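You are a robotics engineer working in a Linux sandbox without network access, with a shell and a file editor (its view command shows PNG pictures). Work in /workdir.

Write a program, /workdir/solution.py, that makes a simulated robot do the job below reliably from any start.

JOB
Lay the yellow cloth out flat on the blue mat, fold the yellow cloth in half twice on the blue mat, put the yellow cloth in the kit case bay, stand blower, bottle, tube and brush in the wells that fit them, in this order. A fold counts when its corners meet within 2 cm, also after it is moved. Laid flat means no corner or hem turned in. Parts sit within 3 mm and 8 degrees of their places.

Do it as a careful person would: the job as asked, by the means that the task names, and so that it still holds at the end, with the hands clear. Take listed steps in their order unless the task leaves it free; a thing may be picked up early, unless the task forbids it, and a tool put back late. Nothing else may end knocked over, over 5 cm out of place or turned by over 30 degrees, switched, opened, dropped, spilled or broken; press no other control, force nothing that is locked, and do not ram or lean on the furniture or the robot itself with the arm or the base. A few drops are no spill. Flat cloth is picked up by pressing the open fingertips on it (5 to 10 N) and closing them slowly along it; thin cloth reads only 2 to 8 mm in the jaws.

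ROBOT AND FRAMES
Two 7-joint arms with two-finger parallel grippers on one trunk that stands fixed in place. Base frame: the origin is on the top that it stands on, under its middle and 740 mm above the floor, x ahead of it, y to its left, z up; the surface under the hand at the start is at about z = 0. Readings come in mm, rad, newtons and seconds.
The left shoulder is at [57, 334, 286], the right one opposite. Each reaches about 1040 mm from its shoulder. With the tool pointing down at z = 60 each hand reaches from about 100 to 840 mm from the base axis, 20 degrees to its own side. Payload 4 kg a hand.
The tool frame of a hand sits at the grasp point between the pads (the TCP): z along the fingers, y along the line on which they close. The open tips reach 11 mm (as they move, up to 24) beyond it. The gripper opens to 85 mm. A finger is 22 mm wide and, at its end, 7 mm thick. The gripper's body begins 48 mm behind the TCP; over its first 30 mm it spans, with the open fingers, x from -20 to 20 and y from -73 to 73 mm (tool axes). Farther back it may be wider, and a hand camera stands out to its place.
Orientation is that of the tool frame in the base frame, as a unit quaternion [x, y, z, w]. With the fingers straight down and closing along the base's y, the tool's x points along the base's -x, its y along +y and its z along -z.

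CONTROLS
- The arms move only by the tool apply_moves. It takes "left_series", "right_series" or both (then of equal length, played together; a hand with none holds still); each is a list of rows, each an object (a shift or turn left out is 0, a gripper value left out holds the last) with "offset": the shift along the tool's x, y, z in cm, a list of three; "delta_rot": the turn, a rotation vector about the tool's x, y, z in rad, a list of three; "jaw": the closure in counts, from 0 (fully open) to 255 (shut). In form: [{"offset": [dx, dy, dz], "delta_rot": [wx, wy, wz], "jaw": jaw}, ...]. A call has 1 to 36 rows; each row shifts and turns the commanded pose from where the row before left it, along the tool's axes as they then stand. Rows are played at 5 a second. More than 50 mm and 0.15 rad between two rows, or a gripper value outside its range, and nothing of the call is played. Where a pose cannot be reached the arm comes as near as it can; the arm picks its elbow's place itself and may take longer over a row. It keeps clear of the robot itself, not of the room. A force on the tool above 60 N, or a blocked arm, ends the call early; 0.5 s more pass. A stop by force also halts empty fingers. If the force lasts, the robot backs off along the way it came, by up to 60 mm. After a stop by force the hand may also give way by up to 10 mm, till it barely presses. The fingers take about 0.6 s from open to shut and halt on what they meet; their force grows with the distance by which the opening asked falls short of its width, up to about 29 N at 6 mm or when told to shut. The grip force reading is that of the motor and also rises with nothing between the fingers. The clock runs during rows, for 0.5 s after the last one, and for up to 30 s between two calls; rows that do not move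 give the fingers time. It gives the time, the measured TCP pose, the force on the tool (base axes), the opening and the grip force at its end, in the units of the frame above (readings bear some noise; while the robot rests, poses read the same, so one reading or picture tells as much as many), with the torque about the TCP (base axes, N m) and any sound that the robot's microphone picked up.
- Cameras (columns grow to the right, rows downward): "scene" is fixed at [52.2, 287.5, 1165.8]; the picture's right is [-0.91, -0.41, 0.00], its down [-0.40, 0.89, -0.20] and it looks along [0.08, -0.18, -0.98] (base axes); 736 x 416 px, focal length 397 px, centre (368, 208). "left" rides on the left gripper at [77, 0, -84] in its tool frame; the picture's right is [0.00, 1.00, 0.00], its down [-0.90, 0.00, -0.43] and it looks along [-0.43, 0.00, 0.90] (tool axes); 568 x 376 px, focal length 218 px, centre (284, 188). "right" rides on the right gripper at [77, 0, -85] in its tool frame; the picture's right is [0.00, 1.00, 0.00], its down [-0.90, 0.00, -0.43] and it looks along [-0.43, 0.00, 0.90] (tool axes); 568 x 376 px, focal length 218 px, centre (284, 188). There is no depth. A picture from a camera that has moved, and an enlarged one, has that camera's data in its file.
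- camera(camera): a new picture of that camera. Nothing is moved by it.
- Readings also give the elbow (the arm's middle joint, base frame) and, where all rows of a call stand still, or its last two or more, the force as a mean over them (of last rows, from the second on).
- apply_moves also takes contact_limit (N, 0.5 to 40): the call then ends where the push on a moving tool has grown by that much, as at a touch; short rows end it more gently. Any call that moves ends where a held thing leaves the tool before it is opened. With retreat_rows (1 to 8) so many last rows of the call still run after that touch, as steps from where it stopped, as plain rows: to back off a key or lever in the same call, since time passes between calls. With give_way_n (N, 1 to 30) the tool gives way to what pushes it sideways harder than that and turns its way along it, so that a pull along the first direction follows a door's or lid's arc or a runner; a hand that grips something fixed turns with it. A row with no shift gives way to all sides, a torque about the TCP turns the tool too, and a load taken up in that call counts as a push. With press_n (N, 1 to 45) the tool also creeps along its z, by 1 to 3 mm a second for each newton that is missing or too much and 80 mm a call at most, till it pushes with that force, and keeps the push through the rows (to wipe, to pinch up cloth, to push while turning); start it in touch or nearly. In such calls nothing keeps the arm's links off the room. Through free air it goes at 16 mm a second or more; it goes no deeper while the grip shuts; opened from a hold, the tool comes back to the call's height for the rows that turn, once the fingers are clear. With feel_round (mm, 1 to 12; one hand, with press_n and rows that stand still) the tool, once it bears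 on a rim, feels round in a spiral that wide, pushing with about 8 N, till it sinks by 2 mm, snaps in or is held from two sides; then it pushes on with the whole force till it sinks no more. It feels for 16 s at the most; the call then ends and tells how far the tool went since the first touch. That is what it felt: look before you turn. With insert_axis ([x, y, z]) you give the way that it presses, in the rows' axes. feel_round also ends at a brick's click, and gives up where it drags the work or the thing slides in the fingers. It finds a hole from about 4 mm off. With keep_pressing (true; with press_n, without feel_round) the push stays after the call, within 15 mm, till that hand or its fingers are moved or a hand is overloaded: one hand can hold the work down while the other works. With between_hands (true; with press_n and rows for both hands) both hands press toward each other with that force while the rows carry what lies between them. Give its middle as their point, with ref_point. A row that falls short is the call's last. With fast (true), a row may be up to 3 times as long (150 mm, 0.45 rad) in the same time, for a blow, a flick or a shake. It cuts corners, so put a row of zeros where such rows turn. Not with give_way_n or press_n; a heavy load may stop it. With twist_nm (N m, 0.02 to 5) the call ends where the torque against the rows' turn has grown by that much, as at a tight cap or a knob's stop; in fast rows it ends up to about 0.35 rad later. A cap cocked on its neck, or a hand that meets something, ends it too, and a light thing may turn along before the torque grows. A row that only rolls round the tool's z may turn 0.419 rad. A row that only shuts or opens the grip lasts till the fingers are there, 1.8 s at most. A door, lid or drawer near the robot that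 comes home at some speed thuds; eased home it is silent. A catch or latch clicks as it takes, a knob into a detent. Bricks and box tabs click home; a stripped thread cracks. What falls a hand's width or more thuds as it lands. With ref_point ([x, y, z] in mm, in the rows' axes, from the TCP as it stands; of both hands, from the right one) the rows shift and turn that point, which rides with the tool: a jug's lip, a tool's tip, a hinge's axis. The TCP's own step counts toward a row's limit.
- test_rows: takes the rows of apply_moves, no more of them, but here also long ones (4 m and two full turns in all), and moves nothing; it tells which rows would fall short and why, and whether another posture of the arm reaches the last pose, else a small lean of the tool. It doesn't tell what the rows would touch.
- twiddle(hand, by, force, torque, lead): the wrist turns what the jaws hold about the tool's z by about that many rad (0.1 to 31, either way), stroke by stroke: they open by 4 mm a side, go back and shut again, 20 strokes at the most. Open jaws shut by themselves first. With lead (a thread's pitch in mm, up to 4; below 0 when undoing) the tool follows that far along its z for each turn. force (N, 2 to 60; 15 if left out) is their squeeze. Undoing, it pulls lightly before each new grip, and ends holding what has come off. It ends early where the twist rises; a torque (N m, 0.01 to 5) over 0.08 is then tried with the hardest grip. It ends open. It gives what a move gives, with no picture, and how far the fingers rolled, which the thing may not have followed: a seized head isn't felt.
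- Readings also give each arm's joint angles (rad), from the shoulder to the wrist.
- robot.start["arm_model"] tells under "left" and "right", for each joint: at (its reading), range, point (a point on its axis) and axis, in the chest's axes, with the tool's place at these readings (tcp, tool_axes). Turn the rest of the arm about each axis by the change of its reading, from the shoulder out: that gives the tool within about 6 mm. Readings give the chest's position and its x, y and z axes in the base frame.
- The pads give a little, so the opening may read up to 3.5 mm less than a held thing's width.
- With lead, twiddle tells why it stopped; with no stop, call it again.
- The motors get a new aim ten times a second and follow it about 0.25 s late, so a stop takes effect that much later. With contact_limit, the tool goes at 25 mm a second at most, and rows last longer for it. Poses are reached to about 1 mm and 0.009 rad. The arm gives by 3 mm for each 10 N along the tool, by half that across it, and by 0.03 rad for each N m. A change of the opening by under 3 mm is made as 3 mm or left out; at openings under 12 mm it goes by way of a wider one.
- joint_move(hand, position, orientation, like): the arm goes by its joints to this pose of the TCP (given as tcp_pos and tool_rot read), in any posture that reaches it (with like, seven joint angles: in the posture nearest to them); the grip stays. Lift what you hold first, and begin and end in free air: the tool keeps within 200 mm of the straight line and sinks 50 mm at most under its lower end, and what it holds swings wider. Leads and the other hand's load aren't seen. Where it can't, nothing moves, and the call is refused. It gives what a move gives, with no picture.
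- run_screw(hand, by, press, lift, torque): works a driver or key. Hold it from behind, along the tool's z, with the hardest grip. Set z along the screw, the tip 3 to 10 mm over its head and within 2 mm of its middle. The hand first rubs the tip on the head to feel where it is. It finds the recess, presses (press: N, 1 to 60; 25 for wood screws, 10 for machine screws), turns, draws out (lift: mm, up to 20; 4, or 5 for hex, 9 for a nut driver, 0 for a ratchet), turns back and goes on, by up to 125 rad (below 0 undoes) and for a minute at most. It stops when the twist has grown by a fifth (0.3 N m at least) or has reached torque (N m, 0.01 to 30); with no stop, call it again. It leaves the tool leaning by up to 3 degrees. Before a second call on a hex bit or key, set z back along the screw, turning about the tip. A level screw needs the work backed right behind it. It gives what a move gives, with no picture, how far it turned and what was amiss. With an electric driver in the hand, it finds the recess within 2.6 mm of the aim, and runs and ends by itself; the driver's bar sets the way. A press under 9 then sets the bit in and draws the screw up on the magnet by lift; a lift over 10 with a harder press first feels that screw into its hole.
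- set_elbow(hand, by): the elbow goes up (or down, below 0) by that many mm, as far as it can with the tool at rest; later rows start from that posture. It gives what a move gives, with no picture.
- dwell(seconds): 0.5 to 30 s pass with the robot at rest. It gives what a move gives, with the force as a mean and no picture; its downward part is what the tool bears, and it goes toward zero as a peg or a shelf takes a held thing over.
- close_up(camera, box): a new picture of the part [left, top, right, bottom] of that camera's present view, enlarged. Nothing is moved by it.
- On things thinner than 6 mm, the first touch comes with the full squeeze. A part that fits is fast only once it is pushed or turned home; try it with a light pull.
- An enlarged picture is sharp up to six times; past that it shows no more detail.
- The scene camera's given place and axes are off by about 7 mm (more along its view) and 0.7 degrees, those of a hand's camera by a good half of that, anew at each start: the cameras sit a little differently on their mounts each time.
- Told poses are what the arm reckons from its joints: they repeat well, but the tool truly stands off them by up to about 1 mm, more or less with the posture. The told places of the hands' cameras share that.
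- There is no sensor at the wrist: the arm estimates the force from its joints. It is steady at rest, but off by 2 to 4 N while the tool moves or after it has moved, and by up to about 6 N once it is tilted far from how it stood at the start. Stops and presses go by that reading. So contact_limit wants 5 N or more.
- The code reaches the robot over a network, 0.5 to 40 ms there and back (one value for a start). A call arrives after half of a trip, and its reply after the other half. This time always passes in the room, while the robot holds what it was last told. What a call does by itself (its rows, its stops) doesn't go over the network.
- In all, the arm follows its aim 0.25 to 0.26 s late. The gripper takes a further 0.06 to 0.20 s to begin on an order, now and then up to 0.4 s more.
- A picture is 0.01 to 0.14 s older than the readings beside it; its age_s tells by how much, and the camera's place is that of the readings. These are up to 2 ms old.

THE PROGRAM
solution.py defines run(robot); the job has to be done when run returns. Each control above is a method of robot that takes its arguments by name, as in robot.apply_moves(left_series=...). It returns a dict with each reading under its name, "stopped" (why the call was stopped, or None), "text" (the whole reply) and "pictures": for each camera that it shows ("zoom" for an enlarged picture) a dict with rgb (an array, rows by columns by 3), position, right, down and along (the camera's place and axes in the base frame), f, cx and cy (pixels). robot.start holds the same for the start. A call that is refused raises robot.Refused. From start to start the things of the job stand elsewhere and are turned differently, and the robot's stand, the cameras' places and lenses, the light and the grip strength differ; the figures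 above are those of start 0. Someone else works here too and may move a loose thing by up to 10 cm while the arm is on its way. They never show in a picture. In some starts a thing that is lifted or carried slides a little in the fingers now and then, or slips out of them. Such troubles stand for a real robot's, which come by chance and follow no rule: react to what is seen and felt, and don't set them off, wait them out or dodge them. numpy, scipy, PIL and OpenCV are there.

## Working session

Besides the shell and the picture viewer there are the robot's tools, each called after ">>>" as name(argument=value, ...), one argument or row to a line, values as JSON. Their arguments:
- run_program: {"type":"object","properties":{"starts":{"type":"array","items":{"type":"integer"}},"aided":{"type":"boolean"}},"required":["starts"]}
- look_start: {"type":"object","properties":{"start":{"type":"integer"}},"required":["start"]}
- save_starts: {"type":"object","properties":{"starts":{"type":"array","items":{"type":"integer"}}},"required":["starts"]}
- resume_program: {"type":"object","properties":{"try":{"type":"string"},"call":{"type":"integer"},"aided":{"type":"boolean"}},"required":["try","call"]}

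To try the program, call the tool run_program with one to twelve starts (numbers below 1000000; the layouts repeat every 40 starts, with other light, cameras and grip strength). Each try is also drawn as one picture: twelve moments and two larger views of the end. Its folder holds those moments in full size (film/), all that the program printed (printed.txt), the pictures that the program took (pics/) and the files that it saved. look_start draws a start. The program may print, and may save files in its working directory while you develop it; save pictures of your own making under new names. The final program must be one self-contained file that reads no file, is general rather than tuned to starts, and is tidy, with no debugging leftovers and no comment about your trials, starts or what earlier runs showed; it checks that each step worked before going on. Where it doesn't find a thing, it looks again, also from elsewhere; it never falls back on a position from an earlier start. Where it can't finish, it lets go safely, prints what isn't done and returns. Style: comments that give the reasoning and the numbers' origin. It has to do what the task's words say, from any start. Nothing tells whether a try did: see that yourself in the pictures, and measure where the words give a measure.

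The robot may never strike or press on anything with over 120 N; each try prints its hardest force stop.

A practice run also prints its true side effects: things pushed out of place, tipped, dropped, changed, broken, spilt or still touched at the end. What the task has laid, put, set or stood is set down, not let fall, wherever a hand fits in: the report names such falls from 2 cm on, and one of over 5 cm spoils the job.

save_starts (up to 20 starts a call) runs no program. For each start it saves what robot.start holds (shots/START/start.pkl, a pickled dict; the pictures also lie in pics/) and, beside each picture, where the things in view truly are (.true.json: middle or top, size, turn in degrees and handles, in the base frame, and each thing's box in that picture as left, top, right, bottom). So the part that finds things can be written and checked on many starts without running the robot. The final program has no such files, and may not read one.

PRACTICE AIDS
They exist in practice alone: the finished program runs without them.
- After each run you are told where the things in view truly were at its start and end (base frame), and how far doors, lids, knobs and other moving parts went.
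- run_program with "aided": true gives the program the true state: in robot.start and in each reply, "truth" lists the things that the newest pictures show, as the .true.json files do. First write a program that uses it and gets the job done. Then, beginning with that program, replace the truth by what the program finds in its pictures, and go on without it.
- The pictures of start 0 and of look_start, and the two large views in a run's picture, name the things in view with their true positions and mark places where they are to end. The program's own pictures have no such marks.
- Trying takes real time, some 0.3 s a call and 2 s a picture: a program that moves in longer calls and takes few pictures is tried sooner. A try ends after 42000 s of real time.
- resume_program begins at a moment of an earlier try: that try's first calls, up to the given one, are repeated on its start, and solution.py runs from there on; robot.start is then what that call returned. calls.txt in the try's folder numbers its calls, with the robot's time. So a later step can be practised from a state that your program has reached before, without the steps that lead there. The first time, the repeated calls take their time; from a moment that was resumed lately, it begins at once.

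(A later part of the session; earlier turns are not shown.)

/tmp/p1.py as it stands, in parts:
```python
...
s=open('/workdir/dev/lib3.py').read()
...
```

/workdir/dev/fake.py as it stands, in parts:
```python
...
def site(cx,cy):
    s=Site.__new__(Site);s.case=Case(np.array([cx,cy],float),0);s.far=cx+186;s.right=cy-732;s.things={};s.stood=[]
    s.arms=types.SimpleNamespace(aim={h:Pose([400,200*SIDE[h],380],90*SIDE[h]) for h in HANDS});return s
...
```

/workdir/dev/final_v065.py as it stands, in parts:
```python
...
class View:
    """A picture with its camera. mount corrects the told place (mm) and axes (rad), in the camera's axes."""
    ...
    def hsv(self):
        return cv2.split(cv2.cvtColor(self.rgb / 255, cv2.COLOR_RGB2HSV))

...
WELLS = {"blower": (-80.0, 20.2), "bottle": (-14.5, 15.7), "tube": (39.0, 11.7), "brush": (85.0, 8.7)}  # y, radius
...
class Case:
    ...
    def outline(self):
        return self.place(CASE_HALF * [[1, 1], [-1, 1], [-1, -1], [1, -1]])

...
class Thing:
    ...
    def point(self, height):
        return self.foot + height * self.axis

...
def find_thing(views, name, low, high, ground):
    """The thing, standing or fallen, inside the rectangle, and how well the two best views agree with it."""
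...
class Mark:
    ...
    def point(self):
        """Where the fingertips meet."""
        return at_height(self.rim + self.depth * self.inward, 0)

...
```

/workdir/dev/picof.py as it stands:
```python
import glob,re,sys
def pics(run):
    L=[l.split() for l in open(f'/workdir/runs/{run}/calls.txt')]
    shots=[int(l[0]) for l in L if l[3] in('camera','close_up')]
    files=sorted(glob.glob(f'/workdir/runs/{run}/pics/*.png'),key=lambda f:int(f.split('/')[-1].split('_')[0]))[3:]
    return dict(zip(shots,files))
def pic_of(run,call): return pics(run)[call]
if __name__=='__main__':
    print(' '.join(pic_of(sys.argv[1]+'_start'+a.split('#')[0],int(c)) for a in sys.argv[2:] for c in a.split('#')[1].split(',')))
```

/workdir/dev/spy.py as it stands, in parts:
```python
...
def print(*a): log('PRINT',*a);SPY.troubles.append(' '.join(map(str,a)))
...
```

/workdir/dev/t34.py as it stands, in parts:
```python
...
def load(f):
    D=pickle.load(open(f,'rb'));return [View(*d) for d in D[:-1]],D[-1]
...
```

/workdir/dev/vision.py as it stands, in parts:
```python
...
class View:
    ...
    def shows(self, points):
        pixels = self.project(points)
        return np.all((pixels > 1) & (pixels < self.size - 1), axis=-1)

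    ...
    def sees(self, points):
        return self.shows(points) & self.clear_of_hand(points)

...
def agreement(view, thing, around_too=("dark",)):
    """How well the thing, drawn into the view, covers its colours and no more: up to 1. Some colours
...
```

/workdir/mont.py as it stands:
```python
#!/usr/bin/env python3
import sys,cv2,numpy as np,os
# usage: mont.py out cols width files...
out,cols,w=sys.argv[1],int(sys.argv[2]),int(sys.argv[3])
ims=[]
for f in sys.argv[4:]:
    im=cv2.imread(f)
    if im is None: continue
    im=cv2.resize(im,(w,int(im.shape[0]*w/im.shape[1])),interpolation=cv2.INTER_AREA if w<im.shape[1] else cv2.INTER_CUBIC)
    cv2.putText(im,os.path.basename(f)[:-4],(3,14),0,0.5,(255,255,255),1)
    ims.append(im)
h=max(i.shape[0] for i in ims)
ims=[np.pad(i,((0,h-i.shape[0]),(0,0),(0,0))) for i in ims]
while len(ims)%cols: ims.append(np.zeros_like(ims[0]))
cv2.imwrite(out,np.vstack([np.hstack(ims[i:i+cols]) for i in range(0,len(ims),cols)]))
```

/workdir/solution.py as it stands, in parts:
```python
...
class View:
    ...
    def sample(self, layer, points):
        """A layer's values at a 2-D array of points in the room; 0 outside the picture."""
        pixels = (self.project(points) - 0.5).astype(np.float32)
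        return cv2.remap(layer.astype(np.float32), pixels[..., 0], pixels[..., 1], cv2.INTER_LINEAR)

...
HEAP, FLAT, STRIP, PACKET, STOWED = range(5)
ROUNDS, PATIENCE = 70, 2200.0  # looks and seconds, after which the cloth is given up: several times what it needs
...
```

```bash
cd /workdir/dev; cat > t57.py <<'EOF'
from fake import *
from picof import pics
import re,json,sys
import final_v065 as OLD
from multiprocessing import Pool
def one(n):
    run=f'065_start{n}';P=pics(run);out=[]
    L=[l.split() for l in open(f'/workdir/runs/{run}/calls.txt')]
    kinds={int(l[0]):l[3] for l in L}
    pairs=[k for k in sorted(kinds) if kinds[k]=='camera' and kinds.get(k+1)=='camera' and all(kinds.get(k+j)=='close_up' for j in (2,3,4,5))]
    k=pairs[0];hue={}
    def V(c,cam):
        v=View(cam,load(P[c]),np.zeros(6),hue.get(cam))
        if cam not in hue: hue[cam]=v.mat_hue=float(np.median(v.hsv[0][v.blue]))
        return v
    views=[V(k,'left'),V(k+1,'right')]
    y=(views[0].position[1]+views[1].position[1])/2-230
    low,high=np.array([10.0,y]),np.array([500,y+860])
    for name in WELLS:
        t,sc=find_thing(views,name,low,high,lambda xy:0.0)
        o,so=OLD.find_thing(views,name,low,high,lambda xy:0.0)
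        out.append('none' if t is None else f"{name} {np.linalg.norm(t.foot[:2]-o.foot[:2]):.0f}{'' if t.upright else 'L'} {sc:.2f}/{so:.2f} {''.join(str(int(v.sees(t.point(40)))) for v in views)}")
    return f'{n} #{k} '+' | '.join(out)
if __name__=='__main__':
    with Pool(4) as p:
        for r in p.map(one,range(28,40)): print(r)
    P=pics('065_start39');s=site(345,360)
    low,high=np.array([10.0,s.right]),np.array([s.far,s.case.outline()[:,1].max()+20])
    for c in (883,1028):
        v=View('left',load(P[c]),np.zeros(6));v.mat_hue=float(np.median(v.hsv[0][v.blue]))
        t,sc=find_thing([v],'bottle',low,high,s.case.ground);print(c,t and (np.round(t.foot),t.upright),sc)
EOF
timeout 400 python3 t57.py
```

```text
28 #38 blower 0 0.68/0.68 11 | bottle 0 0.72/0.72 11 | tube 0 0.74/0.74 11 | brush 0 0.42/0.42 11
29 #38 blower 0 0.84/0.84 11 | bottle 0 0.74/0.74 11 | tube 0 0.78/0.78 11 | brush 0 0.48/0.48 11
30 #37 blower 0 0.80/0.80 11 | bottle 0 0.75/0.75 11 | tube 0 0.73/0.73 11 | brush 0 0.45/0.45 11
31 #38 blower 0 0.70/0.70 11 | bottle 0 0.53/0.53 11 | tube 0 0.52/0.52 11 | brush 0 0.39/0.39 11
32 #38 blower 0 0.68/0.68 11 | bottle 0 0.54/0.54 11 | tube 0 0.59/0.59 11 | brush 0 0.43/0.43 11
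33 #36 blower 0 0.74/0.74 11 | bottle 0 0.59/0.59 11 | tube 0 0.63/0.63 11 | brush 0 0.40/0.40 11
34 #38 blower 0 0.60/0.60 11 | bottle 434 0.50/0.58 11 | tube 0 0.56/0.56 11 | brush 0 0.40/0.40 11
35 #40 blower 0 0.63/0.63 11 | bottle 0 0.56/0.56 11 | tube 1 0.62/0.62 11 | brush 0 0.40/0.40 11
36 #37 blower 0 0.68/0.68 11 | bottle 0 0.71/0.71 11 | tube 0 0.59/0.59 11 | brush 0 0.42/0.42 11
37 #38 blower 0 0.64/0.64 11 | bottle 0 0.61/0.61 11 | tube 0 0.60/0.60 11 | brush 0 0.33/0.33 11
38 #38 blower 0 0.86/0.86 11 | bottle 0 0.86/0.86 11 | tube 0 0.80/0.80 11 | brush 0 0.45/0.45 11
39 #39 blower 0 0.68/0.68 11 | bottle 0 0.57/0.57 11 | tube 0 0.60/0.60 11 | brush 0 0.46/0.46 11
883 (array([313., 185.,   0.]), np.True_) 0.6900452488687783
1028 (array([312., 185.,   0.]), np.True_) 0.7171945701357466
```

```bash
cd /workdir/dev; cat > t58.py <<'EOF'
from t57 import *
run='065_start34';P=pics(run);hue={}
def V(c,cam):
    v=View(cam,load(P[c]),np.zeros(6),hue.get(cam))
    if cam not in hue: hue[cam]=v.mat_hue=float(np.median(v.hsv[0][v.blue]))
    return v
views=[V(38,'left'),V(39,'right')]
y=(views[0].position[1]+views[1].position[1])/2-230
low,high=np.array([10.0,y]),np.array([500,y+860]);print(low,high)
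for f,c in ((find_thing,candidates),(OLD.find_thing,OLD.candidates)):
    t,sc=f(views,'bottle',low,high,lambda xy:0.0);print(np.round(t.foot),sc,[(round(agreement(v,t),2),bool(v.shows(t.point(40))),bool(v.sees(t.point(40)))) for v in views])
    print([np.round(c(v,'bottle',low,high)).tolist() for v in views])
print(P[38],P[39])
EOF
python3 t58.py; ls ../runs/065_start34; python3 mont.py /tmp/a 2 700 $(python3 picof.py 065 34#38,39)
```

```text
[  10.   -370.35] [500.   489.65]
[ 412. -236.    0.] 0.5044722259169708 [(np.float64(0.23), True, True), (np.float64(0.78), True, True)]
[[[429.0, -359.0], [418.0, -240.0], [310.0, 22.0], [418.0, -108.0], [430.0, -262.0], [165.0, -215.0], [490.0, 274.0], [97.0, 7.0]], [[414.0, -80.0], [409.0, -238.0], [299.0, -35.0], [352.0, 36.0], [427.0, -304.0], [412.0, -236.0], [165.0, -238.0], [141.0, -333.0]]]
[280. 177.  15.] 0.5846571906354515 [(np.float64(0.58), True, False), (0.0, False, False)]
[[[265.0, 237.0], [429.0, -359.0], [37.0, -7.0], [216.0, 274.0], [430.0, -262.0], [165.0, -215.0], [490.0, 274.0], [97.0, 7.0]], [[35.0, -42.0], [414.0, -80.0], [409.0, -238.0], [299.0, -35.0], [427.0, -304.0], [412.0, -236.0], [165.0, -238.0], [141.0, -333.0]]]
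/workdir/runs/065_start34/pics/043_left.png /workdir/runs/065_start34/pics/044_right.png
calls.txt
film
film.png
pics
printed.txt
solution.py
python3.13: can't open file '/workdir/dev/mont.py': [Errno 2] No such file or directory
```

```bash
cd /workdir; ./final; cp solution.py dev/final_v066.py; python3 /tmp/chk.py | grep -v "unused local"; awk 'length>134' solution.py | head; cd dev; timeout 280 python3 t24.py 0 | tail -15; diff final_v065.py final_v066.py; grep -n "time\.time" *.py | grep -v "^t[0-9]\|fake\|final_" | head -5
```

```text
2478 lines
134 0
  sm 15 bad 0 gap 35 99 None ez 4 |  sm 14 bad 0 gap 30 59 [ 225. -179.   95.] ez 0 |  sm 18 bad 0 gap 30 -121 [168.  80. 190.] ez 0 |  F1 18 bad 0 gap 16 39 [257. -58. 215.] ez 4 |  T2 37 bad 0 gap 29 46 [496. -66.  49.] ez 4 |  push 9 bad 0 gap 72 99 [496. -66.  49.] ez 0 |  stow 31 bad 0 gap 14 46 [547. -67.  52.] ez 4 |
  sm 15 bad 0 gap 35 99 None ez 4 |  sm 14 bad 0 gap 30 59 [225. -83.  93.] ez 0 |  sm 14 bad 0 gap 30 12 [230. 180. 190.] ez 0 |  F1 18 bad 0 gap 53 34 [257. -30. 215.] ez 4 |  T2 37 bad 0 gap 29 46 [496. -66.  49.] ez 4 |  push 9 bad 0 gap 99 99 [496. -66.  49.] ez 0 |   BAD ['right'] [444. 290.  42.] -270 [ 10. -11.] [  52.   73.    0.   28.  -16.   76. -138.]
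  stow 31 bad 1 gap 14 32 [279. 293. 219.] ez 8 |
  sm 15 bad 0 gap 35 84 [ 271. -183.  190.] ez 0 |  sm 13 bad 0 gap 24 30 [ 176. -181.   25.] ez 4 |  sm 14 bad 0 gap 29 24 [ 436. -190.  190.] ez 0 |  F1 18 bad 0 gap 15 12 [ 482. -176.  215.] ez 0 |  T2 38 bad 0 gap 29 46 [446. -66.  49.] ez 0 |  push 9 bad 0 gap 72 99 [446. -66.  49.] ez 0 |  stow 31 bad 0 gap 14 46 [497. -67.  52.] ez 0 |
  sm 15 bad 0 gap 35 92 [334. -88. 190.] ez 4 |  sm 13 bad 0 gap 24 31 [175. -83.  93.] ez 0 |  sm 14 bad 0 gap 30 22 [202. 142. 209.] ez 4 |  F1 19 bad 0 gap 23 12 [ 482. -176.  215.] ez 0 |  T2 38 bad 0 gap 29 46 [446. -66.  49.] ez 0 |  push 9 bad 0 gap 99 99 [446. -66.  49.] ez 0 |  stow 32 bad 0 gap 14 25 [229. 293. 219.] ez 4 |
362a363,365
>     def sees(self, points):
>         return self.shows(points) & self.clear_of_hand(points)
> 
636a640,642
> # The mast's foot and the arms' bases, as stacks of balls.
> POSTS = (np.array([(x, y, z) for x, y in ((0, 0), (60, 330), (60, -330)) for z in range(0, 200, 30)], float),
>          np.repeat([68.0, 55.0, 55.0], 7))
749c755,756
<     """Places inside the rectangle at which the view has a patch of the thing's telling colours."""
---
>     """Places inside the rectangle at which the view has a patch of the thing's telling colours.
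>     The fingers and the robot's posts have pale parts too, so patches on them don't count."""
764c771,772
<         places += [spots[i] for i in np.argsort(-areas) if 40 < areas[i] < 9000][:4]
---
>         free = view.clear_of_hand(at_height(spots, z)) & np.all(cdist(at_height(spots, z), POSTS[0]) > POSTS[1], axis=1)
>         places += [spots[i] for i in np.argsort(-areas) if free[i] and 40 < areas[i] < 9000][:4]
771c779
<         scores = sorted(agreement(view, thing) for view in views if view.shows(thing.point(40)))
---
>         scores = sorted(agreement(view, thing) for view in views if view.sees(thing.point(40)))
777c785
<             showing = [view for view in views if view.shows(make(x).point(40))]
---
>             showing = [view for view in views if view.sees(make(x).point(40))]
796,798d803
< # The mast's foot and the arms' bases, as stacks of balls.
< POSTS = (np.array([(x, y, z) for x, y in ((0, 0), (60, 330), (60, -330)) for z in range(0, 200, 30)], float),
<          np.repeat([68.0, 55.0, 55.0], 7))
1248c1253
< ROUNDS, PATIENCE = 70, 2200.0  # looks and seconds, after which the cloth is given up: several times what it needs
---
> ROUNDS, PATIENCE = 70, 2500.0  # looks, and seconds for a cloth that isn't flat: several times what it needs
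1815c1820,1821
<         by, last = lack + np.clip(0.7 * lack, 0, 3 * self.tries), lie - skew - np.clip(skew, -5, 5)
---
>         by = lack + np.clip(0.7 * lack, 0, 3 * self.tries) + 3 * max(self.tries - 2, 0)
>         last = lie - skew - np.clip(skew, -5, 5)
1933c1939
<         if self.short_of_brink(end):
---
>         if self.short_of_brink(end) and self.tries < 5:  # after that, the close look before the grip decides
1950c1956
<         if self.stage in (STRIP, PACKET) and self.tries <= (3 if self.stage == STRIP else 5) and self.faces_brink(outline.side(0)):
---
>         if self.stage in (STRIP, PACKET) and self.tries <= (3 if self.stage == STRIP else 6) and self.faces_brink(outline.side(0)):
1975,1976d1980
<             if self.arms.readings["clock"] > PATIENCE:
<                 break
1982a1987,1988
>                 if self.stage == HEAP and self.arms.readings["clock"] > PATIENCE:
>                     break
2044c2050,2051
<         """Finds the things that aren't in their wells, from further places if need be."""
---
>         """Finds the things that aren't in their wells. A stray patch of the right colour can agree
>         with a thing by 0.5, so under 0.62 the hands look from further places for something better."""
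2045a2053
>         found = {name: (None, 0.0) for name in WELLS if name not in site.stood}
2047a2056,2058
>             doubtful = [name for name, (_, score) in found.items() if score < 0.62]
>             if not doubtful:
>                 break
2050,2051c2061
<             found = {}
<             for name in (name for name in WELLS if name not in site.stood):
---
>             for name in doubtful:
2055c2065
<                     close = [site.eyes.look(view.camera, thing.box(35)) for view in views[-2:] if view.shows(thing.point(40))]
---
>                     close = [site.eyes.look(view.camera, thing.box(35)) for view in views[-2:] if view.sees(thing.point(40))]
2057,2062c2067,2071
<                 found[name] = (thing, score)
<             site.things.update({name: thing for name, (thing, score) in found.items() if score > 0.45})
<             missing = [name for name, (_, score) in found.items() if score <= 0.45]
<             if not missing:
<                 return
<         raise Trouble(f"the {missing[0]} wasn't found")
---
>                 found[name] = max(found[name], (thing, score), key=lambda sighting: sighting[1])
>         site.things.update({name: thing for name, (thing, score) in found.items() if score > 0.45})
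>         missing = [name for name, (_, score) in found.items() if score <= 0.45]
>         if missing:
>             raise Trouble(f"the {missing[0]} wasn't found")
lib0.py:51:            t0=time.time()
lib0.py:54:            if extra or VERB: print(f"[{r['clock']:.1f} {time.time()-t0:.0f}s]",*[f"{h[0]} {r[h+'_tcp_pos']} want {np.round(cur[h][0],1).tolist()} F{r[h+'_ft_force']} w{r[h+'_width']} g{r[h+'_finger_force']}" for h in hands],extra)
```

```bash
cd /workdir; ls runs | sed 's/.*start//' | sort -n | uniq | tr '\n' ' '; echo; for n in 28 29 30 31 32 33 34 35 36 37 38 39; do echo -n "$n: "; tail -1 runs/065_start$n/calls.txt | cut -c1-40 | tr '\n' ' '; stat -c '%y' runs/065_start$n/calls.txt $(ls runs/065_start$n/pics/*.png | sort -t/ -k4 -n | sed -n '1p;$p') | cut -c12-19 | tr '\n' ' '; echo; done; sed -n '/^class Arms/,$p' dev/core.py | head -150
```

```text
0 1 2 3 4 5 6 7 8 9 10 11 12 13 14 15 16 17 18 19 20 21 22 23 24 25 26 27 28 29 30 31 32 33 34 35 36 37 38 39 40 41 42 43 44 45 46 47 48 49 50 51 52 53 54 55 56 57 58 59 60 61 62 63 64 65 66 67 80 100 140 
28: 600 971.7 s close_up 00:00:00 00:00:00 00:00:00 
29: 380 580.1 s close_up 00:00:00 00:00:00 00:00:00 
30: 463 716.2 s close_up 00:00:00 00:00:00 00:00:00 
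31: 353 560.1 s close_up 00:00:00 00:00:00 00:00:00 
32: 806 1381.3 s close_up 00:00:00 00:00:00 00:00:00 
33: 488 808.9 s close_up 00:00:00 00:00:00 00:00:00 
34: 691 1242.6 s close_up 00:00:00 00:00:00 00:00:00 
35: 406 646.4 s close_up 00:00:00 00:00:00 00:00:00 
36: 412 650.9 s close_up 00:00:00 00:00:00 00:00:00 
37: 1323 2219.6 s apply_moves 00:00:00 00:00:00 00:00:00 
38: 394 591.2 s close_up 00:00:00 00:00:00 00:00:00 
39: 1144 1587.9 s apply_moves 00:00:00 00:00:00 00:00:00 
class Arms:
    """Turns absolute poses into apply_moves' relative rows and keeps the newest readings."""

    def __init__(self, robot):
        self.robot = robot
        self.readings = dict(robot.start)
        self.aim, self.jaw = {}, {}
        for hand in HANDS:
            self.aim[hand] = self.first_pose(hand)
            self.jaw[hand] = self.width(hand)

    def first_pose(self, hand):
        pose = self.measured(hand, 0.0)
        last_joint = np.degrees(self.readings[hand + "_joint angles"][6])
        return self.measured(hand, middle_yaw(hand, pose) - SIDE[hand] * last_joint)

    def measured(self, hand, near_yaw):
        axes = Rotation.from_quat(self.readings[hand + "_tool_rot"]).as_matrix()
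        back = -axes[:, 2]
        lean = unit(back[:2]) * np.degrees(np.arctan2(np.linalg.norm(back[:2]), back[2]))
        upright = Rotation.from_rotvec([lean[1], -lean[0], 0.0], degrees=True).as_matrix() @ axes
        yaw = near_yaw + wrap(bearing(-upright[:, 0]) - near_yaw)
        return Pose(self.readings[hand + "_tcp_pos"], yaw, lean)

    def pose(self, hand):
        return self.measured(hand, self.aim[hand].yaw)

    def width(self, hand):
        return self.readings[hand + "_width"]

    def winding(self, hand):
        """How far the first and third joints have wound away from the plain posture."""
        off = np.degrees(self.readings[hand + "_joint angles"]) - plain_posture(hand, self.pose(hand))
        return np.abs(off[[0, 2]]).max()

    def unwind(self, hand):
        """Brings the arm back to its plain posture, if it can. The hand ends where it began."""
        pose = self.pose(hand)
        log('unwind', hand, round(self.winding(hand)))
        try:
            self.readings.update(self.robot.joint_move(
                hand=hand, position=pose.pos.tolist(), orientation=Rotation.from_matrix(pose.axes).as_quat().tolist(),
                like=np.radians(plain_posture(hand, pose)).tolist()))
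        except self.robot.Refused as refusal:
            print("The arm keeps its posture:", refusal)
        self.aim[hand] = self.pose(hand)

    def rows_for(self, steps, hands):
        """The rows of these steps, each with the aims and openings that it leads to."""
        aim, jaw, rows = dict(self.aim), dict(self.jaw), []
        for step in steps:
            first, first_jaw = dict(aim), dict(jaw)
            goal, count = {**aim, **(step.poses or {})}, step.rows
            for hand in hands:
                shift = np.linalg.norm(goal[hand].pos - aim[hand].pos)
                marks = [aim[hand].toward(goal[hand], share).axes for share in np.linspace(0, 1, 5)]
                turn = 4 * max(Rotation.from_matrix(a.T @ b).magnitude() for a, b in zip(marks, marks[1:]))
                count = max(count, int(np.ceil(shift / (step.speed * ROW_S))), int(np.ceil(turn / ROW_RAD)))
            for share in np.arange(1, count + 1) / count:
                row = {}
                for hand in hands:
                    new = first[hand].toward(goal[hand], share)
                    row[hand], aim[hand] = row_between(aim[hand], new), new
                    if hand in (step.jaws or {}):
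                        jaw[hand] = first_jaw[hand] + share * (step.jaws[hand] - first_jaw[hand])
                        row[hand]["jaw"] = int(np.clip(round(255 * (1 - jaw[hand] / JAW_MAX)), 0, 255))
                rows.append((row, dict(aim), dict(jaw)))
        return rows

    def move(self, *steps, **options):
        """Plays the steps. Returns why they ended early, or None."""
        hands = [hand for hand in HANDS if any(hand in {**(s.poses or {}), **(s.jaws or {})} for s in steps)]
        rows = self.rows_for(steps, hands)
        for first in range(0, len(rows), CALL_ROWS):
            part = rows[first:first + CALL_ROWS]
            series = {hand + "_series": [row[hand] for row, *_ in part] for hand in hands}
            try:
                reply = self.robot.apply_moves(**series, **options)
            except self.robot.Refused as refusal:
                return str(refusal)
            self.readings.update(reply)
            short = next((line for line in reply["text"].splitlines() if "out of reach" in line), None)
            cause = reply["stopped"] or short
            last = re.search(r"row (\d+)", reply["text"]) if cause else None
            _, self.aim, self.jaw = part[min(int(last.group(1)), len(part)) - 1 if last else -1]
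            # Rows add to the robot's own aim, which it resets at a stop or at a joint's end. The readings
            # show that aim, except while the tool presses on something or the hands are held apart.
            apart = hands_gap(self.aim, max(self.jaw.values())) > 0
            for hand in hands:
                seen, aim = self.pose(hand), self.aim[hand]
                astray = (np.linalg.norm(seen.lean - aim.lean) > 1.5
                          or np.linalg.norm(seen.pos - aim.pos) > 1.5 and seen.pos[2] > 75)
                if DEBUG and not cause and (np.linalg.norm(seen.pos - aim.pos) > 4 or np.linalg.norm(seen.lean - aim.lean) > 1): log('OFF', hand, apart, R0(seen.pos - aim.pos, 1), R0(seen.lean - aim.lean, 1))
                if cause or "press_n" in options or astray and apart:
                    self.aim[hand] = seen
            if cause:
                return cause
        return None

    def go(self, *steps, **options):
        """Plays steps that have to run to their end."""
        cause = self.move(*steps, **options)
        if cause:
            raise Trouble(f"a move ended early: {cause}")

    def settle(self, *steps):
        """Plays steps that end in free air and rests there, so that pictures and readings agree."""
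        self.go(*steps, Step(rows=2))
        for hand in steps[-1].poses:
            self.aim[hand] = replace(self.aim[hand], pos=self.pose(hand).pos)

    def can_follow(self, way):
        """Asks the robot whether the hands can go through these poses from where they are."""
        aim, series = dict(self.aim), {hand: [] for hand in HANDS if any(hand in poses for poses in way)}
        for poses in way:
            first, goal = dict(aim), {**aim, **poses}
            count = int(max(abs(goal[hand].yaw - aim[hand].yaw) for hand in series) // 60) + 1
            for share, hand in itertools.product(np.arange(1, count + 1) / count, series):
                new = first[hand].toward(goal[hand], share)
                series[hand].append(row_between(aim[hand], new))
                aim[hand] = new
        try:
            text = self.robot.test_rows(**{hand + "_series": rows for hand, rows in series.items()})["text"]
        except self.robot.Refused:
            return False
        return "every row is in reach" in text and "fall short" not in text
```

```bash
cd /workdir; python3 - <<'EOF'
import time,random,calendar
now=time.time();cut=calendar.timegm((2026,12,30,17,40,0))
print(now,cut-now)
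src=open('dev/final_v066.py').read()
src+=f'''

whole_job = run


def run(robot):
    import time
    began = time.time()
    end = {cut}.0 if abs(began - {int(now)}) < 3 * 3600 else began + {int(cut-now)-240}

    class Cut(BaseException):
        pass

    class Timed:
        def __getattr__(self, name):
            if name == "apply_moves" and time.time() > end:
                raise Cut
            return getattr(robot, name)

    try:
        whole_job(Timed())
    except Cut:
        print("CUT OFF by the test's wall clock")
    print("real seconds", round(time.time() - began))
'''
open('solution.py','w').write(src)
r=random.Random(2026)
print([40*r.randrange(5,2000)+l for l in r.sample(range(40),12)])
EOF
python3 -c "
import solution
class R:
    start={}
try: solution.run(R())
except Exception as e: print(type(e),e)
"
```

```text
1798638490.4069173 13909.593082666397
[6807, 9260, 23752, 67117, 8206, 37014, 1146, 66951, 73188, 56359, 40360, 55859]
<class 'KeyError'> 'left_tool_rot'
```

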